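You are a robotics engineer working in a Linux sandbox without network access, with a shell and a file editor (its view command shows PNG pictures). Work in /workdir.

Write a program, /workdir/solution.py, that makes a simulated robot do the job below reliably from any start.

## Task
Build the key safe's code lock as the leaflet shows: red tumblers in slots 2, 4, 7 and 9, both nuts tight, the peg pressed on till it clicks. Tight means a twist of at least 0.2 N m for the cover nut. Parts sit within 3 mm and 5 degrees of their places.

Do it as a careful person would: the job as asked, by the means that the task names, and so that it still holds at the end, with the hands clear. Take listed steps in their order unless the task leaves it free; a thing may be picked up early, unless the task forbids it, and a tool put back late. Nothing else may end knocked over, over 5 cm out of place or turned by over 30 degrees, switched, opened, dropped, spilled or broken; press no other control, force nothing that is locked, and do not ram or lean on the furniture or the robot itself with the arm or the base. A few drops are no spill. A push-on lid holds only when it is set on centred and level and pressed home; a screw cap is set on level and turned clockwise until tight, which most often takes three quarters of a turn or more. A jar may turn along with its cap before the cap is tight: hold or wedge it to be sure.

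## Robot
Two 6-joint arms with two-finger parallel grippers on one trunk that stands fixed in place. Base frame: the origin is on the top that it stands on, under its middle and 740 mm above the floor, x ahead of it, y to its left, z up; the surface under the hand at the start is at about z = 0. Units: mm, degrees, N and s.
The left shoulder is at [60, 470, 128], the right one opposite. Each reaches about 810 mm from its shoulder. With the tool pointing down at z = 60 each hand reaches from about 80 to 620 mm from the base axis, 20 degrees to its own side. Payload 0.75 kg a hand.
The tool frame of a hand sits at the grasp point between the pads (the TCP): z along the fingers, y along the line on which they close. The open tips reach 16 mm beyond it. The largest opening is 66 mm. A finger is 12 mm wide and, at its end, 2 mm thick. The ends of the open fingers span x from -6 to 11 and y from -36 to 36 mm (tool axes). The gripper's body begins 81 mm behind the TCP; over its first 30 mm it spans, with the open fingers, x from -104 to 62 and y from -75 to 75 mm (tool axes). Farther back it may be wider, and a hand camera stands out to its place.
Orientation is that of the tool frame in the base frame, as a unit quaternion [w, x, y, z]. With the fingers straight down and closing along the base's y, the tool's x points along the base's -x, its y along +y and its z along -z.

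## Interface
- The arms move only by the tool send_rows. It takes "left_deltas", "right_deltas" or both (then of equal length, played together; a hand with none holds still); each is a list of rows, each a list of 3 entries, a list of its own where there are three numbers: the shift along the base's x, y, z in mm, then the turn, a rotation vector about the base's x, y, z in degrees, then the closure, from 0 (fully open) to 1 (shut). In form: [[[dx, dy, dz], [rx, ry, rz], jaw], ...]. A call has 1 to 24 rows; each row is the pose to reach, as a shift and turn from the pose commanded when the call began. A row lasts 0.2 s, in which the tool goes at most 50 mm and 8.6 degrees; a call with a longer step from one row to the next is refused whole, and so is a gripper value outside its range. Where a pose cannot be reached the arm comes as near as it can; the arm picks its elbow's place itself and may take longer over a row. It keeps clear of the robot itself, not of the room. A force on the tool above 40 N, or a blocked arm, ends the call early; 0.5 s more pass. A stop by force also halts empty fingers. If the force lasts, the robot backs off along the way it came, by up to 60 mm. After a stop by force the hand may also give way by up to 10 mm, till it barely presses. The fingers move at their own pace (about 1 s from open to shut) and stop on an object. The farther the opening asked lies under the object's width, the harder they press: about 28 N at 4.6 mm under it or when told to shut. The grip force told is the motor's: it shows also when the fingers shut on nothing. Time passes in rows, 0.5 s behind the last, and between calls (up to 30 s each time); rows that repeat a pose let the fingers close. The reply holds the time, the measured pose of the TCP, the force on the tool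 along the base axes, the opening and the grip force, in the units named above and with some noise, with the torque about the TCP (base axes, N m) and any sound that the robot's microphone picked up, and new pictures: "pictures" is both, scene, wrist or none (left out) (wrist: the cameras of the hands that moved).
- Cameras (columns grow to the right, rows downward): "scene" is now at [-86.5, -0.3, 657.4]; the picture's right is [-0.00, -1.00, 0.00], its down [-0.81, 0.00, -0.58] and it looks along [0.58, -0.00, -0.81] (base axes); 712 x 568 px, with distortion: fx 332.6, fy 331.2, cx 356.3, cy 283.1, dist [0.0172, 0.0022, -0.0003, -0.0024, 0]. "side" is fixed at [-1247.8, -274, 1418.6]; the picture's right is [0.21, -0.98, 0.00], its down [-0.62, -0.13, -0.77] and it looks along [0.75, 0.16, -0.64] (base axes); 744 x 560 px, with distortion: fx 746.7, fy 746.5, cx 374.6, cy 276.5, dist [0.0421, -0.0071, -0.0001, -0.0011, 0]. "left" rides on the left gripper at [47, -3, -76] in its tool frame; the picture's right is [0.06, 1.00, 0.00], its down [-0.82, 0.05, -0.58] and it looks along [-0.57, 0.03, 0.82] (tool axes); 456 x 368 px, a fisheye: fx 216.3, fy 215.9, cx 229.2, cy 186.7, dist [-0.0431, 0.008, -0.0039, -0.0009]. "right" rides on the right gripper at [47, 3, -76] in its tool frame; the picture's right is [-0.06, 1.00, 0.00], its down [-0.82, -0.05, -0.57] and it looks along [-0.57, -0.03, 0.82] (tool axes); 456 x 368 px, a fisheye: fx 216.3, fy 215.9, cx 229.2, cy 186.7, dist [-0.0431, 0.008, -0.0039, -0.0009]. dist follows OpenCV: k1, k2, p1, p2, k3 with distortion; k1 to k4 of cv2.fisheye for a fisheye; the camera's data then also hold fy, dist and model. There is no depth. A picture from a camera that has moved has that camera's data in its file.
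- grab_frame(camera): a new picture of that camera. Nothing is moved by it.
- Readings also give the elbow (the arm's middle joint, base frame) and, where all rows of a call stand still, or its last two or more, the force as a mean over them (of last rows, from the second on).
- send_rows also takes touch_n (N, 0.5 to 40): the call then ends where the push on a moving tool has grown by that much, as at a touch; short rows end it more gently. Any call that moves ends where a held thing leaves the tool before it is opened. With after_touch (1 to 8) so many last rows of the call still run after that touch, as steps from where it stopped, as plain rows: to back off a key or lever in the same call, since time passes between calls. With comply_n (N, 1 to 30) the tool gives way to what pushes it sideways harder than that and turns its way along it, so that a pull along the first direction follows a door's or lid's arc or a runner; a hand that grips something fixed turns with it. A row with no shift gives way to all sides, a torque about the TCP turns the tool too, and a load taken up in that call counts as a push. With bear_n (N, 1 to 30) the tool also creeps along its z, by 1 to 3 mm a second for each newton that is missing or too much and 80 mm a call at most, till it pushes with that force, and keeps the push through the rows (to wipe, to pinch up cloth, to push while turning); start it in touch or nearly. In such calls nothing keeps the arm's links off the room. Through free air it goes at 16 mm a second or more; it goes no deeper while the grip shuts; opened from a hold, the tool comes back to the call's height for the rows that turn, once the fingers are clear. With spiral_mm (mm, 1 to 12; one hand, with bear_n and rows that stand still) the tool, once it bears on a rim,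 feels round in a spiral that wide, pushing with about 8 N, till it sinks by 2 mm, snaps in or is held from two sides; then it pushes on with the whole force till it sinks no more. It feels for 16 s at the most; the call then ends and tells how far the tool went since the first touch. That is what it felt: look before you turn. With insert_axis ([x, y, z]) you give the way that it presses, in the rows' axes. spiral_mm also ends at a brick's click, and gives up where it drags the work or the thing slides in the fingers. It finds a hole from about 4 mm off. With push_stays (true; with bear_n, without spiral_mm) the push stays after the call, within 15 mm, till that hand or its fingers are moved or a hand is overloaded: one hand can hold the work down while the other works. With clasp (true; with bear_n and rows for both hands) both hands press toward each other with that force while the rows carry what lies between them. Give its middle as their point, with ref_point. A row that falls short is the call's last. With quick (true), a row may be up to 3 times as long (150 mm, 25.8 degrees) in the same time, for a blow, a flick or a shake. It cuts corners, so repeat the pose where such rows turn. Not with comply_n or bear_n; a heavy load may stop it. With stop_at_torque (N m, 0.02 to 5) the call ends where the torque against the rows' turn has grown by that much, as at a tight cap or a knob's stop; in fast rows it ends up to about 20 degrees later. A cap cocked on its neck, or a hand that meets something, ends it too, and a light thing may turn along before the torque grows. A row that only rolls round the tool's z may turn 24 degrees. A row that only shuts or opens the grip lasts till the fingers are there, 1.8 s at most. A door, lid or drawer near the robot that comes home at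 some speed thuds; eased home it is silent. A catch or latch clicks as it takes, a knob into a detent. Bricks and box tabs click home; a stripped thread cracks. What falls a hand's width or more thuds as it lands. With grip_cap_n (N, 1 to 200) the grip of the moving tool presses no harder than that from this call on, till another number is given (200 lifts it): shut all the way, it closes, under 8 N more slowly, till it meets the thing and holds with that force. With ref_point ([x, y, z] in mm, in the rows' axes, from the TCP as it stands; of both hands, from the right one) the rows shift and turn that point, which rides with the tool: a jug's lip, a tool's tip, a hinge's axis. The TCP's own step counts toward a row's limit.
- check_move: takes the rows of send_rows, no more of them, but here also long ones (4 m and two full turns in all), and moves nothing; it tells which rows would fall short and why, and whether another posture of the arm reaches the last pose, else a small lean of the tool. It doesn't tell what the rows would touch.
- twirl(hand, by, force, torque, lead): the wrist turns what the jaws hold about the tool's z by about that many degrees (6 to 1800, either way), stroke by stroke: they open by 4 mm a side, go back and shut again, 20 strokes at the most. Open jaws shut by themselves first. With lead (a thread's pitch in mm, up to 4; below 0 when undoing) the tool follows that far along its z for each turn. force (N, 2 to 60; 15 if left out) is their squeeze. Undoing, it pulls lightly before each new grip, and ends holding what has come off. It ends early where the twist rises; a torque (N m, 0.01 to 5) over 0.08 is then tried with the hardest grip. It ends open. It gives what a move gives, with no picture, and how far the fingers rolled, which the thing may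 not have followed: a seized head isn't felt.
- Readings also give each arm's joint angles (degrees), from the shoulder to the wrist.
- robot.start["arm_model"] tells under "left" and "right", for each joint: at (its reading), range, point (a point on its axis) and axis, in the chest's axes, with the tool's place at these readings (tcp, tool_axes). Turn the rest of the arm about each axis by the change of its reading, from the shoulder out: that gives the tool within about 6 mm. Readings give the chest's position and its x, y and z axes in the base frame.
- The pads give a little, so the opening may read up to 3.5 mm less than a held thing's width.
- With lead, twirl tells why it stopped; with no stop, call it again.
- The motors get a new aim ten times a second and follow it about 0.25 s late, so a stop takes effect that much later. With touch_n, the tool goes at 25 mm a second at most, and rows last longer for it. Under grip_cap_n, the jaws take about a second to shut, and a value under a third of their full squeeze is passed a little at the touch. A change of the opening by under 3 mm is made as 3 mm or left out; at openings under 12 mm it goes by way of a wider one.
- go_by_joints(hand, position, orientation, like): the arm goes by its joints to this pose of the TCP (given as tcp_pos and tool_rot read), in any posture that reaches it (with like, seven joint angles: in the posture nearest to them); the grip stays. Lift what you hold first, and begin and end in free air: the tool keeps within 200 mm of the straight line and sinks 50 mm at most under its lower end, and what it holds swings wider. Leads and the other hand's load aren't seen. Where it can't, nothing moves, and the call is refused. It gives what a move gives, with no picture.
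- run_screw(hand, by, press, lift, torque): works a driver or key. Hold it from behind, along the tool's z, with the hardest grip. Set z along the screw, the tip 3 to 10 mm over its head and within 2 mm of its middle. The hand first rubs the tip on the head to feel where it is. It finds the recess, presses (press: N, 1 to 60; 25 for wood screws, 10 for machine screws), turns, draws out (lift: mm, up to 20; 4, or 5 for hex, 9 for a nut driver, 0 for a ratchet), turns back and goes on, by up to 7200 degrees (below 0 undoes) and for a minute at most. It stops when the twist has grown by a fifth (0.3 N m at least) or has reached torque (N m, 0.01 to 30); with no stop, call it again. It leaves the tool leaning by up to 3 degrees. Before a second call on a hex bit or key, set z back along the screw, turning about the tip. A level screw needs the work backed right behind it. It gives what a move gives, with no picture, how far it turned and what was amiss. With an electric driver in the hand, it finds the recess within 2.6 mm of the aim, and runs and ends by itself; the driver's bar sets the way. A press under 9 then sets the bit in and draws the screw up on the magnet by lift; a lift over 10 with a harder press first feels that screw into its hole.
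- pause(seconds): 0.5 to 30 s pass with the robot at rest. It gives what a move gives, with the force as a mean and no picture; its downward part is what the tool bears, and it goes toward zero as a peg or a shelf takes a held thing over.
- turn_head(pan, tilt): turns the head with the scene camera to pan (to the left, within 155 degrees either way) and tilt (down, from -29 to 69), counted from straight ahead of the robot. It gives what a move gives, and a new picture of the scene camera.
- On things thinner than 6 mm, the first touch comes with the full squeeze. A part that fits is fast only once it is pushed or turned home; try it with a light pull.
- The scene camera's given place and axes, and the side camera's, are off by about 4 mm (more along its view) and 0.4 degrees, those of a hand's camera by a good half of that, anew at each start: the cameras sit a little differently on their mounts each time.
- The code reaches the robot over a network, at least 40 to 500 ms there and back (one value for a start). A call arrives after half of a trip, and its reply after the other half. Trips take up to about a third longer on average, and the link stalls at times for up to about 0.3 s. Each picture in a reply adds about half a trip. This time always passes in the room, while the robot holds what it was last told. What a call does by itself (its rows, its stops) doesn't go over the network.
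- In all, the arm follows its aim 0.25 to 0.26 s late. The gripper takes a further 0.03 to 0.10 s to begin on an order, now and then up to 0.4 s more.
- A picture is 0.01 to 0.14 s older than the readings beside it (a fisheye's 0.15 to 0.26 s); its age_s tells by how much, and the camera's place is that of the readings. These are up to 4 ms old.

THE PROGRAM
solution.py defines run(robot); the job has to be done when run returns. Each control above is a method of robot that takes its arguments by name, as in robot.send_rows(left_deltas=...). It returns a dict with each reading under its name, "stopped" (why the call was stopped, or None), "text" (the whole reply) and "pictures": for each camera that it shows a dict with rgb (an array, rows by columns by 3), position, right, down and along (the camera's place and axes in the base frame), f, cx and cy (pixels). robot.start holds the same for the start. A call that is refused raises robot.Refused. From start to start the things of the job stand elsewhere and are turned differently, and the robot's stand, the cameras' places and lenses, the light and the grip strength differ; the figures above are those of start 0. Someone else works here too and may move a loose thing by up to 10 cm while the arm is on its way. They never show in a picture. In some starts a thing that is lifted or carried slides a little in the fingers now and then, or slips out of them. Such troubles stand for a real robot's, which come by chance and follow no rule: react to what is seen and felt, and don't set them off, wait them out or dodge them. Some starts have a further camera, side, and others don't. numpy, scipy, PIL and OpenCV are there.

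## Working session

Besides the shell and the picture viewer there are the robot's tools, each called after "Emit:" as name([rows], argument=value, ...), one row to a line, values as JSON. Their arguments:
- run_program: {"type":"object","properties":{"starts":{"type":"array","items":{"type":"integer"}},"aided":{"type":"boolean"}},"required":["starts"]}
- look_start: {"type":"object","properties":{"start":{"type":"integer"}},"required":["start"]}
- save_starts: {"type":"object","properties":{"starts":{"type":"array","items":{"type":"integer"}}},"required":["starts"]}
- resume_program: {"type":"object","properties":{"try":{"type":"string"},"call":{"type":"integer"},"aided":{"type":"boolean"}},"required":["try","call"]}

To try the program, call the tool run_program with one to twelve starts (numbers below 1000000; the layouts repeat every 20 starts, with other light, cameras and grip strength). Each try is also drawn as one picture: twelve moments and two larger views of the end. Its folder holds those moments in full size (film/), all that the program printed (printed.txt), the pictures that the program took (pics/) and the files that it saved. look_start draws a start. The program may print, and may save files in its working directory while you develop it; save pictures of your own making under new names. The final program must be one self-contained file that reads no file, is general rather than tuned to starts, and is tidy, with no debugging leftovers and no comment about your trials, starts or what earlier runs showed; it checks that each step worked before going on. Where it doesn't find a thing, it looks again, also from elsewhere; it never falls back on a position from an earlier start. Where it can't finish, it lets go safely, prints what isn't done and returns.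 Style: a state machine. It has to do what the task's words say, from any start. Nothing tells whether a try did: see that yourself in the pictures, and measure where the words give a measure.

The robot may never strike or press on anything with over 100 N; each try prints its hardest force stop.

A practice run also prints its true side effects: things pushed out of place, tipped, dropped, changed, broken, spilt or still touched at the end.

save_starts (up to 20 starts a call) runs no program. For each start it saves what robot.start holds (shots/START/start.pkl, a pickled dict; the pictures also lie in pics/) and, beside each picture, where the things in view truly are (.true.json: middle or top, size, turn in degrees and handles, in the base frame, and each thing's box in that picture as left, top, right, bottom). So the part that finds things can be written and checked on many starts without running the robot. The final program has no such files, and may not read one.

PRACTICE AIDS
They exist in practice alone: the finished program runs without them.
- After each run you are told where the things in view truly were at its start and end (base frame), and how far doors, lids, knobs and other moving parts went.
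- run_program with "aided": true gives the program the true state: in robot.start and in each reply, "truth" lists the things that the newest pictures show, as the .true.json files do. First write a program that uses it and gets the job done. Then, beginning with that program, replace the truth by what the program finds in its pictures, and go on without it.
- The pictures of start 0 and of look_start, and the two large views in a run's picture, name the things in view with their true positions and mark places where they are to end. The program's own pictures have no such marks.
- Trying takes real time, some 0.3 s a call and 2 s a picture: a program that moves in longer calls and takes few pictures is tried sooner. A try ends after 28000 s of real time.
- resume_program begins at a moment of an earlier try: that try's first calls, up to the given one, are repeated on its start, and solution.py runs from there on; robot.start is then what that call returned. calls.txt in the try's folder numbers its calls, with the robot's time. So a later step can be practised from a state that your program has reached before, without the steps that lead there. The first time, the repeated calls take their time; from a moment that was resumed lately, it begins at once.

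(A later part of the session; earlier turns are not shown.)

```bash
cd /workdir && echo '{}' > dev/fault.txt && wc -l src/* && cat src/70_job*
```

```text
   99 src/10_geometry.py
   80 src/20_view.py
  210 src/30_board.py
  375 src/40_parts.py
  281 src/50_arm.py
  246 src/60_plan.py
  613 src/70_job.py
 1904 total


# ---------------------------------------------------------------- the job

@dataclass(eq=False)
class Step:
    """One part to build in. seat is where it comes to rest by its weight, in the case's frame.

    It meets the rim at entry above that, is let go at release, and is then screwed or pressed on by home.
    firmness is how far the arm may lag behind its aim when it first feels for the seat.
    """
    name: str
    kind: Kind
    seat: np.ndarray
    entry: float = 13.0
    release: float = 3.0
    home: float = 0.0
    firmness: float = 2.2
    part: Part = None
    done: bool = False
    attempts: int = 0
    second_looks: int = 0


def leaflet_steps():
    digits = sorted(SLOTS, key=lambda digit: digit not in CODE)
    return [Step("slide", SLIDE, shift(*CHANNEL, 36) @ turn(Z, 90)),
            Step("spring", SPRING, shift(*POCKET, 37), release=7),
            *(Step(f"tumbler {digit}", RED if digit in CODE else BLUE, shift(*SLOTS[digit], 38), firmness=4.5)
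              for digit in digits),
            Step("cover", COVER, shift(0, 0, 67), 18, 0.5),
            Step("left nut", NUT, shift(*STUDS[0], 70), 8.5, 0, 6),
            Step("right nut", NUT, shift(*STUDS[1], 70), 8.5, 0, 6),
            Step("peg", PEG, shift(0, 0, 89), 4, 0, 3.5, 3.8)]


State = Enum("State", "WAKE CALIBRATE SURVEY CHOOSE SEARCH INSPECT PLAN PICK SEAT SET_DOWN CHECK SCREW TIGHTEN "
                      "PRESS RECOVER FINISH END")

ATTEMPT_LIMITS = {State.CHOOSE: 120, State.PLAN: 120, State.RECOVER: 126}
HEAD_TURNS = ((0, 55), (25, 50), (-25, 50), (0, 35), (0, 68))
SEARCH_POINTS = grid((-150, -20, 110, 210), np.linspace(-390, 390, 7), [15])
BEHIND_BOARD = np.array([210, 0, 15])
ON_AND_BESIDE = np.array([(0, 0, 10), (0, 12.5, 6), (0, -12.5, 6), (18, 0, 10), (-22, 0, 4)])  # a seated tumbler
STILL = np.diag([2, 2, 0.4, 0.7, 0.7, 4])
IN_SEAT = np.diag([0.5, 0.5, 3, 1.5, 1.5, 2])
GRIPPED, SLID = np.diag([0.8, 0.3, 0.5, 0.7, 2.5, 1]), np.diag([3, 0.3, 3, 0.7, 15, 1])
NUT_OPENING, STROKE = 36.0, 150.0
RUN_DOWN_TORQUE, LEAST_TORQUE, TIGHT_TORQUE = 0.1, 0.26, 0.32
PRESS_FORCES, PRESS_LIMIT = range(3, 35, 3), 33.0


def ways_to_slide(tool, part):
    """Unit nudges of a held part: along the tool's axes, and about them at the pads."""
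    axes = tool[:3, :3].T
    swing = np.radians(np.cross(axes, part.centre - carry(tool, PAD)))
    return np.block([[axes, np.zeros((3, 3))], [swing, axes]])


class Job:
    """The state machine. Each state is the method of its name, which returns the next state."""

    def __init__(self, robot):
        self.robot, self.bench, self.steps = robot, Bench(), leaflet_steps()
        self.arms, self.base, self.head = [], None, None
        self.part, self.transfer, self.held, self.held_anchor = None, None, None, None
        self.blanks, self.chosen, self.unsearched, self.dropped = [], [], [], {}
        self.leaflet_foot = LEAFLET_FOOT

    def run(self):
        state = State.WAKE
        while state is not State.END:
            try:
                state = getattr(self, state.name.lower())()
            except (Setback, self.robot.Refused) as trouble:
                print(f"{state.name.lower()}: {trouble}")
                state = State.RECOVER if self.arms and self.step else State.FINISH
            if state in ATTEMPT_LIMITS:
                self.step.attempts += 1
                state = state if self.step.attempts < ATTEMPT_LIMITS[state] else State.FINISH

    @property
    def step(self):
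        return next((step for step in self.steps if not step.done), None)

    # ------------------------------------------------------------ moving and looking

    def obstacles(self, *but):
        return self.bench.boxes(*but) + furniture(self.base, self.leaflet_foot)

    def loose_parts(self):
        return [part for part in self.bench.parts if not part.seated]

    def seat_pose(self, height=0.0):
        return shift(0, 0, height) @ self.bench.case @ self.step.seat

    def on_table(self, points):
        """Which places are in front of the leaflet and clear of the robot's mast and shoulders."""
        x, y, _ = carry(inv(self.base), points).T
        return ((points[:, 0] < 237) & (np.abs(points[:, 1]) < 480) & (x > 30)
                & (np.hypot(x, y) > 55) & (np.hypot(x - 60, np.abs(y) - 470) > 115))

    def on_case(self, part):
        return (np.abs(carry(inv(self.bench.case), part.centre)[0, :2]) < CASE_BOXES[0].half[:2]).all()

    def arms_by_distance(self, point):
        return sorted(self.arms, key=lambda arm: norm(carry(self.base, arm.shoulder) - point))

    def park(self, arm):
        if np.abs(arm.q - arm.parking).max() > 4:
            arm.set_opening(FULL_OPENING)
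            arm.move(route(arm, arm.parking, self.obstacles()))

    def travel(self, arm, q):
        """Takes the empty hand to that posture, with the other one out of the way, and looks."""
        self.park(self.arms[arm is self.arms[0]])
        arm.move(route(arm, q, self.obstacles()), picture=True)
        return arm.look(self.bench)

    def retreat(self, arm, above=0.0):
        """Lifts the fingertips over the lock case, and over that height."""
        lift = max(BACK_OFF, max(75, above) - carry(arm.tool(), TIP)[0, 2])
        arm.move(arm.line(backed_off(arm.tool(), lift)))

    def views_of(self, point, distance, earlier=()):
        """Two close views of the point from different sides; none where no hand gets there."""
        for arm, further in itertools.product(self.arms_by_distance(point), (0, 40)):
            views = []
            while len(views) < 2:
                q = viewpoint(arm, point, distance + further, self.obstacles(), [*earlier, *views])
                if q is None:
                    break
                arm.set_opening(FULL_OPENING)
                views.append(self.travel(arm, q))
            if views:
                return views
        return []

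    def forget_tries(self):
        for arm in self.arms:
            arm.tried = []

    def missing_kinds(self):
        return [kind for kind in KINDS if any(step.kind is kind and not step.part for step in self.steps)]

    def find_anew(self, views, point, radius):
        """Replaces what is known of the loose parts around the point by what the views show."""
        def within(points):
            shown = np.any([sample(view.clear, view.project(points)) for view in views], 0)
            return shown & (norm((points - point)[:, :2], axis=1) < radius) & self.on_table(points)

        kinds = [kind for kind in self.missing_kinds() if kind is not COVER or self.step.kind is COVER]
        kept = [part for part in self.bench.parts
                if part.seated or part.kind not in kinds or not within(part.centre[None])[0]]
        self.bench.parts = list(kept)
        if self.step.kind is SPRING:
            pose, score = find_coils(self.bench, views, point, radius)
            if score > COILS_SEEN and self.on_table(pose[None, :3, 3]):
                self.bench.parts.append(Part(SPRING, pose, 1.0, exact=True))
                kinds.remove(SPRING)
        find_parts(self.bench, views, within, kinds)
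        return self.bench.parts[len(kept):]

    # ------------------------------------------------------------ finding the next part

    def wake(self):
        """Finds the board and the hands' true poses."""
        view = View(self.robot.start["pictures"]["scene"])
        self.base = self.bench.find_base(view)
        for pan, tilt in HEAD_TURNS:
            if self.base is None:
                view = View(self.robot.turn_head(pan=pan, tilt=tilt)["pictures"]["scene"])
                self.base = self.bench.find_base(view)
        if self.base is None:
            print("the work board is not in sight")
            return State.FINISH
        self.head = view.pose
        self.arms = [Arm(self.robot, side, self.base) for side in ("left", "right")]
        for arm in self.arms:
            arm.look(self.bench)
        return State.CALIBRATE

    def calibrate(self):
        """Each hand looks at the lock case from two sides, which fixes the case and the errors of its arm."""
        self.bench.doubt_case(1)
        for arm in self.arms:
            self.views_of(carry(self.bench.case, (0, 40 * arm.sign, CASE_TOP))[0], 110)
        return State.SURVEY

    def review(self, view):
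        """Makes sure that the case is where it is thought to be, and that its tumblers still show in their slots."""
        cover, case = next(step for step in self.steps if step.kind is COVER), self.bench.find_case(view)
        if norm(gap(self.bench.case, case)) > 5 and (cover.done or not cover.attempts):
            print("the lock case is not where it was")
            self.bench.move_case(case)
            self.bench.doubt_case(3)
            self.calibrate()
        for step in self.steps:
            if step.done and step.kind in (RED, BLUE) and step.second_looks < 2 and not cover.attempts:
                on, *beside = sample(view.votes[step.kind.colour], view.project(step.part.centre + ON_AND_BESIDE))
                if on < 0 or max(beside) > 0:
                    step.done, step.second_looks = False, step.second_looks + 1

    def survey(self):
        """With the arms aside, the head camera shows roughly where the loose parts are."""
        if not self.step:
            return State.FINISH
        for arm in self.arms:
            self.park(arm)
        view = View(self.robot.grab_frame(camera="scene")["pictures"]["scene"])
        view.pose = self.head
        self.review(add_cues(view))
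        self.bench.parts = [part for part in self.bench.parts if part.exact]
        find_parts(self.bench, [view], self.on_table, self.missing_kinds())
        kept = []
        for part in sorted(self.bench.parts, key=lambda part: (not part.exact, -part.score)):
            blank = any(other.kind.colour == part.kind.colour and norm(other.centre - part.centre) < 20
                        for other in self.blanks)
            surplus = part.kind in (SPRING, COVER) and any(other.kind is part.kind for other in kept)
            if part.exact or not (blank or surplus):
                kept.append(part)
        self.bench.parts = kept
        return State.CHOOSE

    def choose(self):
        """Takes up the leaflet's next step. A stray part on the lock case comes first."""
        step = self.step
        if step.part:
            return State.CHECK

        def effort(part):
            tries = sum(norm(point - part.centre) < 15 for point in self.chosen)
            return (2 * tries + 3 * (part.kind is not step.kind) + (tilt_of(part.pose) > 20) - 20 * self.on_case(part)
                    + norm(part.centre - self.seat_pose()[:3, 3]) / 200)

        candidates = [part for part in self.loose_parts() if part.kind is step.kind or self.on_case(part)
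                      or part.kind.colour == step.kind.colour and not part.exact]
        if not candidates:
            return State.SEARCH
        self.part = min(candidates, key=effort)
        self.chosen.append(self.part.centre)
        return State.INSPECT

    def search(self):
        """Goes over the table with the hand cameras, from where such a part fell or from behind the board."""
        start = self.dropped.get(self.step.kind.name, BEHIND_BOARD)
        self.unsearched = self.unsearched or list(SEARCH_POINTS[self.on_table(SEARCH_POINTS)])
        self.unsearched.sort(key=lambda point: -norm(point - start))
        while self.unsearched:
            point = self.unsearched.pop()
            views = self.views_of(point, 110)
            if views and any(part.kind is self.step.kind for part in self.find_anew(views, point, 100)):
                return State.CHOOSE
            for view in views if self.step.kind is SPRING else []:  # its coils are faint from that far
                self.part = Part(SPRING, *find_coils(self.bench, [view], point, 100))
                if self.part.score > COILS_HINTED:
                    return State.INSPECT
        self.blanks = []
        self.step.attempts += ATTEMPT_LIMITS[State.CHOOSE] // 3
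        return State.SURVEY

    def inspect(self):
        """Measures the chosen part and its neighbours from close by."""
        rough, earlier = self.part, []
        size = max(rough.kind.half.max(), 25)
        for _ in range(2):
            views = self.views_of(rough.centre, 50 + 0.6 * size, earlier)
            earlier += views
            found = self.find_anew(views, rough.centre, 55 + 0.8 * size) if views else []
            found = [part for part in found if part.kind.colour == rough.kind.colour]
            self.part = min(found, key=lambda part: norm(part.centre - rough.centre) - 30 * part.score, default=rough)
            if not found or self.part.exact:
                break
        if not (found and self.part.exact and norm(self.part.centre - rough.centre) < 1.5 * size):
            self.blanks.append(rough)
            rough.exact = False
            return State.SURVEY
        return State.PLAN if self.part.kind is self.step.kind or self.on_case(self.part) else State.CHOOSE

    def plan(self):
        """Finds a grasp for the part, or for a neighbour that is in the way."""
        part = self.part
        touch = carry(part.pose, part.kind.corners) @ (1, 0, -np.tan(np.radians(LEAFLET_LEAN)))
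        self.leaflet_foot = max(self.leaflet_foot, touch.max())
        near = [other for other in self.loose_parts() if other.exact and 0 < norm(other.centre - part.centre) < 60]
        for margin, other in itertools.product((2.5, 1, -0.5), [part, *near]):
            seat = self.seat_pose(self.step.release) if other.kind is self.step.kind else None
            self.transfer = plan_transfer(self.arms, other, seat, self.obstacles(other), margin)
            if self.transfer:
                self.part = other
                return State.PICK
        self.forget_tries()
        raise Setback(f"no room to take the {part.kind.name}")

    # ------------------------------------------------------------ carrying it

    def follow_part(self, view):
        part = self.part
        if part.kind is SPRING and tilt_of(part.pose) > 45:
            pose, score = find_coils(self.bench, [view], part.centre, 8)
            pose = pose if pose[:3, 2] @ part.pose[:3, 2] > 0 else pose @ INVERTED
        else:
            pose, score = refine([view], part.kind, part.pose, self.bench.boxes(part), STILL, (7, 4, 2, 2))
        if score < 0.3:
            raise Setback(f"the {part.kind.name} is not where it was")
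        if part.kind.round:
            pose = pose @ turn(Z, -untwist(inv(part.pose) @ pose)[5])
        part.pose = pose

    def is_holding(self):
        return -4 < self.transfer.arm.opening - self.transfer.width < 2

    def watch_load(self):
        """Looks at the part in the fingers, where it may have slid or turned."""
        arm, part = self.transfer.arm, self.part
        part.pose = arm.tool() @ self.held
        if not self.is_holding():
            raise Setback(f"the {part.kind.name} has slipped")
        view, tool, boxes = arm.look(self.bench), arm.tool(), self.bench.boxes(part)
        part.pose = tool @ self.held
        if part.kind is SPRING:  # too like the steel case to be told from it
            return
        ways = ways_to_slide(tool, part)
        part.pose, score = refine([view], part.kind, tool @ self.held_anchor, boxes, GRIPPED @ ways)
        slid, slid_score = refine([view], part.kind, part.pose, boxes, SLID @ ways, (14, 9, 5, 3, 2, 2))
        if slid_score > max(score + 0.15, 0.72):
            part.pose, self.held_anchor = slid, inv(tool) @ slid
        self.held = inv(tool) @ part.pose
        if norm(gap(inv(self.transfer.grasp), self.held)[3:]) > 25:
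            raise Setback(f"the {part.kind.name} has turned in the fingers")

    def posture_for(self, pose):
        """The posture in which the part, as it now lies in the fingers, has that pose."""
        arm = self.transfer.arm
        q = arm.joints(pose @ inv(self.held))
        if not np.isfinite(strain(0.97 * q)) or clearances(arm, q, arm.opening, self.obstacles(self.part)).min() < -2:
            raise Setback("no room for the hand")
        return q

    def bring(self, pose):
        """Carries the part through free air to that pose."""
        arm, load = self.transfer.arm, carry(self.held, self.part.kind.corners)
        arm.tried.append(self.transfer.goal @ self.transfer.grasp)
        arm.move(route(arm, self.posture_for(pose), self.obstacles(self.part), load), picture=True)
        self.watch_load()

    def ease(self, pose):
        """Takes it straight on to a pose nearby."""
        arm = self.transfer.arm
        arm.move(arm.line(arm.tool(self.posture_for(pose))), picture=True)
        self.watch_load()
        if self.part.centre[2] > pose[2, 3] + 6:
            raise Setback(f"something is in the way of the {self.part.kind.name}")

    def lower(self, pose, first, last, firmness):
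        """Lowers the part toward the last height above the pose, till it lags by more than firmness.

        Gives the height that it has come to.
        """
        arm = self.transfer.arm
        for aim in np.arange(first, last - firmness - 3, -3):
            arm.drive(arm.joints(shift(0, 0, aim) @ pose @ inv(self.held)))
            height = (arm.tool() @ self.held)[2, 3] - pose[2, 3]
            if height < last + 1.5 or height > aim + firmness:
                break
        return height

    def let_go(self):
        arm, part = self.transfer.arm, self.part
        arm.grip(self.transfer.width + 8)
        part.pose, self.held = arm.tool() @ self.held, None
        self.retreat(arm, carry(part.pose, part.kind.corners)[:, 2].max() + 10)

    def close_in(self, arm, part, grasp, follow):
        """Lowers the open fingers round the part, anew till they stand right. follow() finds it in each view."""
        misses = [np.zeros(3)]
        for attempt in range(6):
            aim = shift(*-np.mean(misses, 0)) @ part.pose @ grasp
            if attempt:
                arm.move(arm.line(backed_off(aim, 7)))
            arm.move(arm.line(aim, 8), picture=True)
            misses.append(gap(aim, arm.tool())[:3].clip(-3, 3))
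            follow(arm.look(self.bench))
            if norm(gap(inv(grasp), inv(arm.tool()) @ part.pose)[:3]) < 1.8 + 0.4 * attempt:
                return
        raise Setback(f"the fingers do not get round the {part.kind.name}")

    def pick(self):
        """Grips the part, looking at it on the way down, and lifts it."""
        transfer, arm, part = self.transfer, self.transfer.arm, self.part
        part.exact, planned = False, inv(transfer.grasp)
        arm.tried.append(part.pose @ transfer.grasp)
        arm.set_opening(transfer.opening)
        self.follow_part(self.travel(arm, arm.joints(backed_off(part.pose @ transfer.grasp))))
        self.close_in(arm, part, transfer.grasp, self.follow_part)
        arm.grip(0)
        self.held = self.held_anchor = nudge(planned, gap(planned, inv(arm.tool()) @ part.pose) * (1, 0, 1, 0, 1, 0))
        if not self.is_holding():
            self.let_go()
            if part.kind is SPRING:  # the mat's lettering can pass for its coils
                self.blanks.append(part)
            raise Setback(f"the grip missed the {part.kind.name}")
        arm.move(arm.line(backed_off(arm.tool())), picture=True)
        self.watch_load()
        return State.SEAT if transfer.to_seat else State.SET_DOWN

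    def seat(self):
        """Feels the part into its seat with light pecks, round the place where the camera sees the seat."""
        step, arm = self.step, self.transfer.arm
        facing = min(step.kind.symmetries, key=lambda pose: norm(gap(self.seat_pose() @ pose, self.transfer.goal)))
        self.bring(self.seat_pose(step.entry + 22) @ facing)
        self.ease(self.seat_pose(step.entry + 9) @ facing)
        arm.clicked, misses = False, [np.zeros(2)]
        for peck in range(6 if step.kind is SPRING else 12):
            spiral = 0.45 * np.sqrt(peck) * turn(Z, 137.5 * peck)[:2, 0]
            aim = shift(*spiral - np.mean(misses, 0)) @ self.seat_pose() @ facing
            self.ease(shift(0, 0, step.entry + 3.5) @ aim)
            height = self.lower(aim, step.entry - 3, step.entry - 4.5, min(step.firmness + 0.4 * peck, 4.5))
            misses.append(gap(aim, arm.tool() @ self.held)[:2])
            if height > step.entry - 2.5:
                continue
            if height > step.release + 1.5:
                self.lower(aim, height - 3.5, step.release, 5)
            self.watch_load()
            miss = gap(self.seat_pose(step.release) @ facing, self.part.pose)
            if norm(miss[:2]) < 2.5 and miss[2] < 3.5 and tilt_of(self.part.pose) < 200 / step.kind.half.max():
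                self.let_go()
                step.part = self.part
                return State.CHECK
        self.ease(self.seat_pose(step.entry + 22) @ facing)
        raise Setback(f"the {step.name} does not go in")

    def set_down(self):
        """Stands the part on a free piece of the mat, to take it anew."""
        goal = self.transfer.goal
        self.bring(shift(0, 0, 25) @ goal)
        self.ease(shift(0, 0, 5) @ goal)
        self.lower(goal, 1.5, -2, 1.5)
        self.let_go()
        return State.INSPECT

    def check(self):
        """Looks whether the part sits in its seat."""
        step, part = self.step, self.step.part
        sunk = step.seat[2, 3] - part.centre[2] if part.seated else 0
        part.pose, part.seated, part.exact, self.part = self.seat_pose(-sunk), True, True, part
        views = self.views_of(part.centre, 55 + 0.6 * part.kind.half.max())
        pose, score = refine(views, part.kind, part.pose, self.bench.boxes(part), IN_SEAT, (7, 4, 2, 2))
        miss = gap(self.seat_pose(), pose)
        if score < 0.35 or norm(miss[:2]) > 2.5 + sunk or not -step.home - 5 < miss[2] < 3 or tilt_of(pose) > 5:
            print(f"the {step.name} does not sit right")
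            part.pose, part.score = refine(views, part.kind, pose, self.bench.boxes(part), LEANING, (7, 4, 3, 2, 2))
            part.seated, part.exact, step.part = False, part.score > 0.6, None
            self.bench.doubt_case(3)
            return State.PLAN if part.exact else State.INSPECT
        part.pose = self.seat_pose(np.clip(miss[2], -step.home, 0))
        self.chosen, self.unsearched = [], []
        self.forget_tries()
        step.done = not step.home
        return {NUT: State.SCREW, PEG: State.PRESS}.get(step.kind, State.SURVEY)

    # ------------------------------------------------------------ making it fast

    def round_nut(self, arm, roll, height=0.0, offset=0.0):
        """The posture with the upright fingers beside the nut, which lies that far off the wrist's axis."""
        centre = np.r_[self.seat_pose()[:2, 3], self.step.part.centre[2] + height]
        q = np.r_[arm.joints(shift(*centre) @ DOWN @ shift(0, 0, -PAD[2]))[:5], roll]
        return arm.joints(arm.tool(q) @ shift(-offset))

    def follow_nut(self, view):
        """How far the nut has still to go down."""
        step, nut = self.step, self.step.part
        guess = self.seat_pose(nut.centre[2] - step.seat[2, 3])
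        pose, score = refine([view], NUT, guess, self.bench.boxes(nut), np.diag([0.2, 0.2, 2, 1, 1, 1]), (5, 3, 2, 2))
        if score < 0.3:
            raise Setback("the nut is not on its stud")
        sunk = np.clip(step.seat[2, 3] - pose[2, 3], 0, step.home)
        nut.pose = self.seat_pose(-sunk)
        return step.home - sunk

    def grip_nut(self, arm):
        arm.grip(0)
        if not -4 < arm.opening - NUT.pinches[0].width < 2:
            raise Setback("the grip missed the nut")

    def screw(self):
        """Runs the nut down in strokes of the wrist till it bears on the cover."""
        arm = self.arms_by_distance(self.step.part.centre)[0]
        arm.set_opening(NUT_OPENING)
        self.travel(arm, self.round_nut(arm, -STROKE, 25))
        for _ in range(14):
            arm.move(self.round_nut(arm, -STROKE), picture=True)
            left = self.follow_nut(arm.look(self.bench))
            self.grip_nut(arm)
            arm.push(2)
            free = arm.roll(STROKE, 22 if left > 2 else 8, stop_at_torque=RUN_DOWN_TORQUE)
            arm.grip(NUT_OPENING)
            self.bench.doubt_case(0.1 if free else 1)
            if not free and left < 2:
                self.retreat(arm)
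                return State.TIGHTEN
            arm.roll(-STROKE)
        raise Setback("the nut does not run down")

    def twist_nut(self, arm, grasp):
        """One short twist with the nut in the middle of the pads. Gives the torque that the nut has borne."""
        self.close_in(arm, self.step.part, grasp, self.follow_nut)
        angles = arm.q[5] + np.arange(4, 41, 4)
        friction = np.mean([arm.twist_to(angle) for angle in angles[:4]])
        self.grip_nut(arm)
        torque, last = 0, 0
        for angle in angles[4:]:
            now = arm.twist_to(angle) - friction
            torque, last = max(torque, (last + now) / 2), now
            if torque > TIGHT_TORQUE:
                break
        arm.grip(NUT_OPENING)
        self.bench.doubt_case(1)
        self.retreat(arm)
        return torque

    def tighten(self):
        """Twists the nut on, grip by grip, till the torque is well over what counts as tight."""
        nut, torque = self.step.part, 0
        arm = self.arms_by_distance(nut.centre)[0]
        for roll in (-60, -100, -20, 20):
            self.travel(arm, self.round_nut(arm, roll, 25, PAD[0]))
            grasp = inv(nut.pose) @ arm.tool(self.round_nut(arm, roll, 1, PAD[0]))
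            torque = max(torque, self.twist_nut(arm, grasp))
            if torque > TIGHT_TORQUE:
                break
        if torque < LEAST_TORQUE:
            raise Setback("the nut is not tight yet")
        self.step.done = True
        return State.SURVEY

    def press_peg(self, arm, aim, play):
        """Presses there harder and harder, while the fingertips stay within play of the aim. Gives their offset."""
        arm.move(arm.line(shift(0, 0, 4) @ aim, 5), picture=True)
        arm.look(self.bench)
        arm.move(arm.line(shift(0, 0, -1.5) @ aim, 5))
        for newtons in PRESS_FORCES:
            miss = gap(aim @ shift(*TIP), arm.tool() @ shift(*TIP))[:2]
            if norm(miss) > play or norm(arm.reply[arm.side + "_contact_force"]) > PRESS_LIMIT:
                break
            arm.push(newtons)
            if arm.clicked:
                break
        return miss

    def press(self):
        """Presses on the middle of the peg with the shut fingertips till it clicks."""
        arm, misses = self.transfer.arm, [np.zeros(2)]
        above = self.seat_pose(PEG.half[2] + 14) @ leaning_tools([0]) @ shift(*-TIP)
        q = best_posture(arm, above, 0, 0, self.obstacles(self.step.part), 5)
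        if q is None:
            raise Setback("no room to press")
        in_case = inv(self.bench.case) @ shift(0, 0, -14) @ arm.tool(q)
        arm.set_opening(0)
        self.travel(arm, q)
        for play in np.linspace(2.5, 5, 6):
            misses.append(self.press_peg(arm, shift(*-np.mean(misses, 0)) @ self.bench.case @ in_case, play))
            arm.move(arm.line(backed_off(arm.tool(), 14)))
            if arm.clicked:
                self.retreat(arm)
                self.step.done = True
                return State.SURVEY
        raise Setback("the peg has not clicked")

    # ------------------------------------------------------------ setbacks and the end

    def recover(self):
        """Frees the hands. A part that is still in the fingers is set down on the mat."""
        self.bench.doubt_case(3 if any(norm(arm.tool()[:2, 3]) < 200 for arm in self.arms) else 0)
        if self.held is None:
            self.free_hands()
            return State.SURVEY
        arm, part = self.transfer.arm, self.part
        arm.grip(0)
        part.pose = arm.tool() @ self.held
        if arm.opening > 4:
            self.retreat(arm)
            self.transfer = plan_set_down(replace(self.transfer, grasp=inv(self.held), width=arm.opening + 1),
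                                          self.obstacles(part))
            return State.SET_DOWN
        self.held, self.dropped[part.kind.name] = None, part.centre
        self.free_hands()
        if self.transfer.to_seat and norm(gap(self.seat_pose(), part.pose)[:2]) < 5:  # it may have fallen in
            self.step.part = part
            return State.CHECK
        return State.SURVEY

    def free_hands(self):
        for arm in self.arms:
            if carry(arm.tool(), TIP)[0, 2] < 110:
                if arm.jaw == 1 and arm.opening > 4:
                    arm.grip(arm.opening + 9)
                self.retreat(arm)
            self.park(arm)

    def finish(self):
        """Takes the hands clear and tells what is not done."""
        try:
            self.free_hands()
        except (Setback, self.robot.Refused) as trouble:
            print(f"the hands are not parked: {trouble}")
        undone = [step.name for step in self.steps if not step.done]
        print("not done: " + ", ".join(undone) if undone else "the lock is built")
        return State.END


def run(robot):
    Job(robot).run()
```

```bash
cd /workdir && cat src/40_parts*
```

```text
# ---------------------------------------------------------------- the parts

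def chamfered(half, inset=0.0, length=0.0):
    """Corners of a block whose top and bottom ends taper."""
    x, y, z = half
    signs = grid((1, -1), (1, -1), (1, -1))
    return np.vstack([signs * (x, y, z - length), signs * (x - inset, y - inset, z)])


def lathe(*profile):
    """Corners of a turned shape, from pairs of radius and height."""
    return carry(turn(Z, np.arange(0, 360, 15)), [(radius, 0, height) for radius, height in profile]).reshape(-1, 3)


@dataclass
class Pinch:
    """Two opposite faces to grip, across y of the frame, with their half size and the spots (x, z) for the pads."""
    frame: np.ndarray
    width: float
    face: tuple
    spots: np.ndarray
    cost: float = 0.0


def all_round(width, height, offsets):
    """Pinches across a turned shape, best at that height."""
    return [Pinch(shift(0, 0, height) @ turn(Z, spin), width, (99, 99), grid([0], offsets))
            for spin in range(0, 180, 15)]


@dataclass(eq=False)
class Kind:
    """A sort of part. Its frame is in the middle of its bounding box, with z up as it is built in.

    rests holds the ways it can lie, in groups by the number of quarter turns that bring it upright.
    """
    name: str
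    colour: str
    pieces: list
    rests: list
    pinches: list
    round: bool = False
    reversible: bool = True
    bore: float = 0.0

    def __post_init__(self):
        self.corners = np.vstack(self.pieces)
        self.half = self.corners.max(0)
        self.boxes = [Box(shift(*(p.max(0) + p.min(0)) / 2), np.ptp(p, axis=0) / 2) for p in self.pieces]
        self.symmetries = turn(Z, np.arange(0, 360, 15 if self.round else 180 if self.reversible else 360))
        if self.reversible:
            self.symmetries = np.vstack([self.symmetries, self.symmetries @ turn(X, 180)])


@dataclass(eq=False)
class Part:
    kind: Kind
    pose: np.ndarray
    score: float = 0.0
    exact: bool = False
    seated: bool = False

    @property
    def centre(self):
        return self.pose[:3, 3]


UPRIGHT, ON_SIDE, ON_END, INVERTED = np.eye(4), turn(X, 90), turn(Y, 90), turn(X, 180)
TUMBLER = ([chamfered((7, 4, 14), 1.3, 2.5)], [[UPRIGHT], [ON_SIDE, ON_END]],
           [Pinch(UPRIGHT, 8, (7, 11.5), grid((-3, 0, 3), (-7, 0, 7))),
            Pinch(turn(Z, 90), 14, (4, 11.5), grid((-3.5, -2, 0, 2, 3.5), (-7, 0, 7))),
            Pinch(ON_SIDE, 28, (6, 3), grid((-2, 0, 2), (-2, 0, 2)), 2)])
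RED, BLUE = Kind("red tumbler", "red", *TUMBLER), Kind("blue tumbler", "blue", *TUMBLER)
SLIDE = Kind("slide", "yellow", [chamfered((49.7, 5.7, 11.7))], [[UPRIGHT], [ON_END], [ON_SIDE]],
             [Pinch(UPRIGHT, 12, (50, 10), grid((-20, 0, 20), (-6, 0, 6))),
              Pinch(ON_SIDE, 24, (49, 5), grid((-20, 0, 20), (-2, 0, 2)))])
SPRING = Kind("spring", "steel", [lathe((7, -13), (7, 13))], [[UPRIGHT], [ON_SIDE]],
              all_round(14, 0, (-8, -4, 0, 4, 8)), round=True, bore=5.2)
NUT = Kind("nut", "yellow", [lathe((13.2, -2.5), (13.2, 6.5)), lathe((8, -6.5), (8, -2.5))],
           [[UPRIGHT], [ON_SIDE], [INVERTED]], all_round(26, 1, (-2.5, 0, 3)), round=True, reversible=False, bore=3.1)
PEG = Kind("peg", "yellow", [lathe((9, -13), (9, -0.8)), lathe((5.2, -1), (5.2, 10)), lathe((7.9, 9.6), (7.9, 13))],
           [[UPRIGHT], [turn(X, 94)], [INVERTED]], all_round(18, -6, (0, 2.5)), round=True, reversible=False)
COVER = Kind("cover", "black",
             [chamfered((45, 98, 2)) - (0, 0, 11), chamfered((16, 22, 6)) - (0, 0, 3), lathe((3.5, 3), (3.5, 13))],
             [[UPRIGHT]], [Pinch(UPRIGHT, 44, (16, 9), grid([0], [-2.5])),
                           Pinch(turn(Z, 90), 32, (22, 9), grid([0], [-2.5]), 3)], reversible=False)
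KINDS = [COVER, SLIDE, NUT, PEG, RED, BLUE, SPRING]


# ---------------------------------------------------------------- finding the parts

MAT_GRID = grid(range(-105, 200, 8), range(-340, 341, 8), [MAT_TOP])


def tints(rgb):
    """For each colour, a contrast that is about zero or less on table, mat, wood and metal."""
    red, green, blue = np.moveaxis(rgb, -1, 0)
    return {"red": red - 1.7 * green + 0.7 * blue, "blue": blue - green,
            "yellow": green - blue - 1.4 * np.maximum(red - green, 0)}


def glare(view, yellow):
    """The blown-out patches that are edged with yellow, and so are brass."""
    green = view.rgb[..., 1]
    count, labels = cv2.connectedComponents((green > max(0.9 * green.max(), 190)).astype(np.uint8))
    around = (cv2.dilate(labels.astype(np.float32), disc(7)).astype(int) * (labels == 0)).ravel()
    share = np.bincount(around, yellow.ravel(), count) / np.bincount(around, minlength=count).clip(1)
    return (share[labels] > 0.12) & (labels > 0)


def add_cues(view):
    """Gives a placed view, for each colour, a vote from -1 to 1 per pixel and an image for exact edges."""
    pixels = view.project(MAT_GRID)
    mat = sample(view.rgb, pixels)[sample(view.clear, pixels) > 0]
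    mat = np.vstack([mat[(mat[:, 1] > 1.2 * mat[:, 0]) & (mat[:, 1] > 25)], (80, 117, 110)])
    balance = (65, 100, 102) / np.median(mat / mat[:, 1:2], 0) / np.percentile(mat[:, 1], 75)
    rgb = view.rgb * balance.astype(np.float32)
    log = np.log(rgb + 4)
    chroma = tints(log)
    view.edges = {colour: tint - 0.2 * rgb[..., 1] for colour, tint in tints(rgb).items()}
    chroma["yellow"][glare(view, chroma["yellow"] > 0.35)] = 0.7
    chroma["yellow"] = cv2.morphologyEx(chroma["yellow"], cv2.MORPH_CLOSE, disc(5 if view.fisheye else 1))
    brass = 0.5 * rgb[..., 1] - 0.8 * rgb[..., 2]  # high also on walls that mirror the mat
    view.edges["yellow"] = np.where(chroma["yellow"] > 0.69, brass.clip(0), brass)
    view.votes = {colour: ((chroma[colour] - limit) / 0.1).clip(-1, 1)
                  for colour, limit in (("red", 0.2), ("blue", 0.17), ("yellow", 0.35))}
    view.votes["red"] = np.minimum(view.votes["red"], (log[..., 0] - log[..., 2]) / 0.1).clip(-1, 1)
    grey = np.minimum((log[..., 0] - log[..., 1] + 0.3) / 0.06, (0.2 - np.abs(chroma["blue"])) / 0.06)
    grey = np.minimum(grey, -view.votes["red"]).clip(-1, 1)
    size = 7 if view.fisheye else 3
    light = log[..., 1]
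    view.edges["bore"] = rgb[..., 0]
    groove = np.minimum((cv2.morphologyEx(light, cv2.MORPH_CLOSE, disc(5 * size)) - light - 0.4) / 0.1, grey)
    if not view.fisheye:
        speck = grey - cv2.dilate(cv2.morphologyEx(grey, cv2.MORPH_OPEN, disc(13)), disc(3)) - 1
        groove = np.maximum(groove, speck)
    steel = np.minimum(cv2.dilate(groove, disc(size)), cv2.morphologyEx(grey, cv2.MORPH_CLOSE, disc(size)))
    view.votes["steel"] = cv2.morphologyEx(steel, cv2.MORPH_OPEN, disc(size)).clip(-1, 1)
    view.votes["black"] = np.minimum(grey, (4.65 - light) / 0.1).clip(-1, 1)
    view.edges["steel"] = 15 * cv2.GaussianBlur(view.votes["steel"], (0, 0), 1)
    view.edges["black"] = 10 * log[..., 0] - 40 * light
    for votes in view.votes.values():
        votes *= view.clear
    return view


def outline(view, kind, pose, count=48):
    """Points on the part's outline as the camera sees it: in its own frame, as pixels, and their normals."""
    eye = carry(inv(pose), view.pose[:3, 3])[0]
    ahead = unit(-eye)
    across = np.linalg.svd(ahead[None])[2][1:] * norm(eye)

    def flat(points):
        return ((points - eye) @ across.T / np.maximum((points - eye) @ ahead, 1)[:, None]).astype(np.float32)

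    pieces = kind.pieces
    if kind is SLIDE:  # a face that is seen at a grazing angle is a mirror and does not show as brass
        facing = np.abs(unit(eye - np.sign(eye) * kind.half * np.eye(3))).diagonal() * (np.abs(eye) > kind.half)
        pieces = [kind.corners[((kind.corners * eye > 0) & (facing >= min(0.25, facing.max()))).any(1)]]
    rings = [piece[cv2.convexHull(flat(piece), returnPoints=False)[:, 0]] for piece in pieces]
    lengths = [np.r_[0, np.cumsum(norm(flat(np.roll(ring, -1, 0)) - flat(ring), axis=1))] for ring in rings]
    spacing = min(max(length[-1] for length in lengths) / count, 4 if kind is COVER else 1.8)
    rows = []
    for ring, length in zip(rings, lengths):
        places = np.arange(spacing / 2, length[-1], spacing)
        index = np.searchsorted(length, places) - 1
        sides = np.roll(ring, -1, 0)[index] - ring[index]
        points = ring[index] + sides * ((places - length[index]) / np.diff(length)[index])[:, None]
        others = [flat(other) for other in rings if other is not ring]
        free = [all(cv2.pointPolygonTest(other, point, True) < -0.7 for other in others)
                for point in flat(points).tolist()]
        rows.append(np.hstack([points, unit(sides), unit(points - ring.mean(0))])[free])
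    points, tangents, outwards = np.split(np.vstack(rows), 3, 1)
    pixels, normals, _ = edge_normals(view, points, tangents, outwards, inv(pose) @ view.pose)
    return points, pixels, normals


def bore_rim(view, kind, pose):
    """The same for the mouth of the part's bore, if that faces the camera."""
    camera = inv(pose) @ view.pose
    around = lathe((1, 0))[:24 if kind.bore and abs(unit(camera[:3, 3])[2]) > 0.5 else 0]
    points = kind.bore * around + (0, 0, np.copysign(kind.half[2], camera[2, 3]))
    return points, *edge_normals(view, points, np.cross(around, [0, 0, 1]), -around, camera)[:2]


def refine(views, kind, pose, boxes, freedom, reaches=(4, 2, 2)):
    """Fits the outline in all views. The rows of freedom are the ways in which the pose may be off.

    Gives the pose and the share of the outline that lies on edges.
    """
    x, met, seen, whole = np.zeros(7), 0, 0, 0
    prior = np.diag(np.r_[np.zeros(6), 8.0])
    prior[:6, :6] = inv(freedom.T @ freedom) / 2
    for stage, reach in enumerate(reaches):
        matches, seen, whole = [], 0, 0
        for view, trace in itertools.product(views, (outline, bore_rim)):
            points, pixels, normals = trace(view, kind, nudge(pose, x))
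            shown = sample(view.clear, pixels) > 0
            shown &= ~hidden(view.pose[:3, 3], carry(nudge(pose, x), points), boxes, 0.3)
            seen, whole = seen + shown.sum(), whole + len(shown)
            votes = view.votes[kind.colour]
            image = view.edges[kind.colour] if stage >= len(reaches) - 2 or kind is COVER else 15 * votes
            image = view.edges["bore"] if trace is bore_rim else image
            found, strength = seek_edges(image, pixels[shown], normals[shown], reach)
            inside = sample(votes, found - (2.5 if view.fisheye else 1.2) * normals[shown])
            good = (strength > 1.5) & ((inside > -0.5) | (trace is bore_rim))
            matches.append((view, points[shown][good], found[good], normals[shown][good]))

        def residuals(x):
            trial, blur = nudge(pose, x), x[6]
            return blur + np.concatenate([np.sum((view.project(carry(trial, points)) - found) * normals, 1)
                                          for view, points, found, normals in matches])

        x = solve(residuals, x, prior, reach / 3)[0]
        x[6] = np.clip(x[6], -0.6, 0.6)
        met = np.sum(np.exp(-residuals(x) ** 2 / 2))
    return nudge(pose, x), met / max(seen, 0.2 * whole)


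def rested(kind, rotation, point, height):
    """The pose in which the part, so turned, rests at that place on a surface of that height."""
    return shift(point[0], point[1], height - carry(rotation, kind.corners)[:, 2].min()) @ rotation


def paint(image, view, pieces, pose, origin=(0, 0)):
    for piece in pieces:
        pixels = np.round((view.project(carry(pose, piece)) - origin) * 16).astype(np.int32)
        cv2.fillConvexPoly(image, cv2.convexHull(pixels), 1, cv2.LINE_8, 4)
    return image


def postures(kind, leaning):
    """The turns in which a part may be found, in one group for each way of resting or leaning."""
    if kind is COVER:
        tilts = grid((-14, 0, 14), range(-30, 31, 15)) if leaning else [(0, 0)]
        return [turn(Z, range(-90, 90, 6)) @ turn(X, end) @ turn(Y, side) for end, side in tilts]
    rests = sum(kind.rests, [])
    if leaning:
        rests = [turn(X, tilt) @ turn(Z, spin) for tilt in range(0, 91 if kind.reversible else 181, 30)
                 for spin in ([0] if kind.round or tilt == 0 else range(0, 180, 45))]
    step = 30 if leaning else 6 if kind is SLIDE else 15
    span = 90 if kind.reversible and not leaning else 180
    return [turn(Z, [0] if kind.round and tilt_of(rest) < 1 else range(-span, span, step)) @ rest for rest in rests]


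def footings(bench, kind, point, leaning):
    """The places around the point where a part may be found, each with the height of its lowest corner."""
    steps = np.arange(-12, 13) * (3.75 if kind is COVER else 2.25 if kind is SLIDE else 1.5)
    places = grid(point[0] + steps, point[1] + steps, [0])
    ground, rises = bench.support_height(places), range(-12, 25, 3)
    if kind is COVER:  # it lies on its battens, or on the studs
        ground, rises = ground + np.where(ground < CASE_TOP, 6, 28), range(-54, 13, 6)
    return np.vstack([np.c_[places[:, :2], (ground + rise).clip(0)] for rise in (rises if leaning else [0])])


RESTING, PROPPED, LEANING = (np.diag(spread) for spread in (
    (6, 6, 0.2, 0.3, 0.3, 20), (6, 6, 4, 1.5, 1.5, 20), (6, 6, 6, 20, 20, 20)))


def match(bench, views, votes, kind, point, eye, leaning):
    """The part of that kind which best fits what the eye sees at the point, and the square mm of votes it covers."""
    places = footings(bench, kind, point, leaning)
    support, close = bench.support_height(point)[0], views[0].fisheye

    def best_place(rotation):
        pose, covered = rested(kind, rotation, point, support), 0
        pose[:3, 3] = point + (eye - point) * (pose[2, 3] - point[2]) / (eye[2] - point[2])
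        centres = places + pose[:3, 3] - (*point[:2], support)
        for view, image in zip(views, votes):
            scale = view.focal[0] / norm(view.pose[:3, 3] - pose[:3, 3])
            size, reach = int(1.3 * norm(kind.half) * scale) + 2, int(0.85 * np.ptp(places[:, 0]) * scale) + 2
            middle = view.project(pose[:3, 3])
            shape = paint(np.zeros((2 * size + 1,) * 2, np.float32), view, kind.pieces, pose, middle - size)
            window = cv2.getRectSubPix(image, (2 * (size + reach) + 1,) * 2, middle.tolist())
            response = cv2.matchTemplate(window, shape, cv2.TM_CCORR) / float(scale ** 2 * len(views))
            covered += sample(response, view.project(centres) - middle + reach)
        return covered.max(), shift(*centres[covered.argmax()]) @ rotation

    def best_of(guesses, count):
        return sorted(guesses, key=lambda guess: -guess[0])[:count]

    groups = [[UPRIGHT]] if kind is SPRING and close else postures(kind, leaning)
    guesses = best_of([guess for group in groups for guess in best_of(map(best_place, group), 2)], 12 if close else 1)
    if kind is COVER and close:  # the case under it can look as dark
        guesses = [(covered, pose @ shift(0, y)) for covered, pose in guesses for y in range(-30, 31, 5)]
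    freedom = LEANING if leaning else PROPPED if kind is COVER and close else RESTING
    fits = []
    for covered, pose in guesses:
        pose, score = refine(views, kind, pose, bench.boxes(), freedom, (7, 4, 3, 2, 2) if close else (2, 2))
        corners = carry(pose, kind.corners)
        afloat, sunk = distances(bench.boxes(), corners).min(), -distances(BOARD_BOXES[:2], corners).min()
        if leaning:
            score -= 0.1 * max(afloat - 2, sunk - 2.5, 0)
        fits.append((Part(kind, pose, score, close and score > 0.5), covered))
    return max(fits, key=lambda fit: fit[0].score)


def find_parts(bench, views, within, kinds):
    """Adds to the bench the parts of these kinds that show at places for which within() holds."""
    for colour in dict.fromkeys(kind.colour for kind in kinds):
        votes = [view.votes[colour].copy() for view in views]
        open_pixels = [(image > 0).astype(np.uint8) for image in votes]

        def explain(pieces, pose):
            for view, image, pixels in zip(views, votes, open_pixels):
                shape = paint(np.zeros_like(pixels), view, pieces, pose)
                image[shape > 0] = 0
                pixels[cv2.dilate(shape, disc(7 if view.fisheye else 3)) > 0] = 0

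        for part in bench.parts:
            if part.kind.colour == colour or colour == "steel":
                explain(part.kind.pieces, part.pose)
        if colour == "steel":
            for box in bench.fixtures()[2:]:
                explain([chamfered(box.half)], box.pose)
        for view, pixels in zip(views, open_pixels):
            eye = view.pose[:3, 3]
            for _ in range(20):
                _, labels, stats, middles = cv2.connectedComponentsWithStats(pixels)
                middles = np.nan_to_num(middles)
                points = view.hit(middles, bench.support_height(view.hit(middles, 25)) + 10)
                areas = stats[:, cv2.CC_STAT_AREA] * (norm(points - eye, axis=1) / view.focal[0]) ** 2
                areas *= within(points) & (np.arange(len(areas)) > 0)
                blob = areas.argmax()
                if areas[blob] < (4000 if colour == "black" else 60 if view.fisheye else 30):
                    break
                sorts = [kind for kind in kinds if kind.colour == colour and (kind is not SLIDE or areas[blob] > 400)]
                best, least = None, 0.1 if colour == "black" and not view.fisheye else 0.25
                for leaning in (False, True)[:1 + (view.fisheye and colour != "steel")] if sorts else ():
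                    fits = [match(bench, views, votes, kind, points[blob], eye, leaning) for kind in sorts]
                    part, covered = max(fits, key=lambda fit: fit[1] * (fit[0].score + 0.3))
                    if covered > 0 and within(part.centre[None]) and part.score > least:
                        best, least = part, part.score + 0.15
                    if part.score > 0.7:
                        break
                before = pixels[labels == blob].sum()
                if best:
                    bench.parts.append(best)
                    explain(best.kind.pieces, best.pose)
                if pixels[labels == blob].sum() > 0.85 * before:
                    pixels[labels == blob] = 0


COIL_PITCH, COIL_RADIUS = 3.6, 6.2
COILS_HINTED, COILS_SEEN = 0.33, 0.43


def coil_wave(places, to_eye):
    """The stripes of the coils as a complex wave, as they show through these places of the spring's frame."""
    to_eye = to_eye / norm(to_eye[:2])
    nearest = places - np.outer(places[:, :2] @ to_eye[:2], to_eye)
    depth = np.sqrt(np.maximum(COIL_RADIUS ** 2 - np.sum(nearest[:, :2] ** 2, 1), 0))
    x, y, z = (nearest + np.outer(depth, to_eye)).T
    weight = depth ** 3 * (SPRING.half[2] - np.abs(z)).clip(0, 1)
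    return weight / weight.sum() * np.exp(1j * (2 * np.pi * z / COIL_PITCH - np.arctan2(y, x)))


def find_coils(bench, views, point, radius, pitch=0.8):
    """Seeks the spring lying on its side, which shows by its stripes on any ground. Gives pose and score."""
    steps, window = (pitch * np.arange(-count, count + 1) for count in (int(radius / pitch) + 25, 25))
    places, offsets = point + grid(steps, steps, [0]), grid(window, window, [0])
    places[:, 2] = bench.support_height(places if radius > 10 else point) + SPRING.half[0]
    turns = turn(Z, np.arange(0, 180, 10 if radius > 10 else 4)) @ ON_SIDE
    scores = np.zeros((len(turns), len(places)))
    for view in views:
        pixels = view.project(places).reshape(len(steps), -1, 2)
        light = sample(np.log(view.rgb[..., 1] + 20), pixels)
        light = (light - cv2.GaussianBlur(light, (0, 0), 1.2)) * sample(view.clear, pixels)
        for score, rotation in zip(scores, turns[:, :3, :3]):
            wave = coil_wave(offsets @ rotation, (view.pose[:3, 3] - point) @ rotation).reshape(len(window), -1)
            stripes = np.hypot(cv2.filter2D(light, -1, wave.real), cv2.filter2D(light, -1, wave.imag))
            score += (stripes / np.sqrt(cv2.filter2D(light ** 2, -1, np.abs(wave)) / 2 + 2e-4)).ravel() / len(views)
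    scores[:, norm((places - point)[:, :2], axis=1) > radius] = 0
    i, j = np.unravel_index(scores.argmax(), scores.shape)
    return find_coils(bench, views, places[j], 8) if radius > 10 else (shift(*places[j]) @ turns[i], scores[i, j])
```

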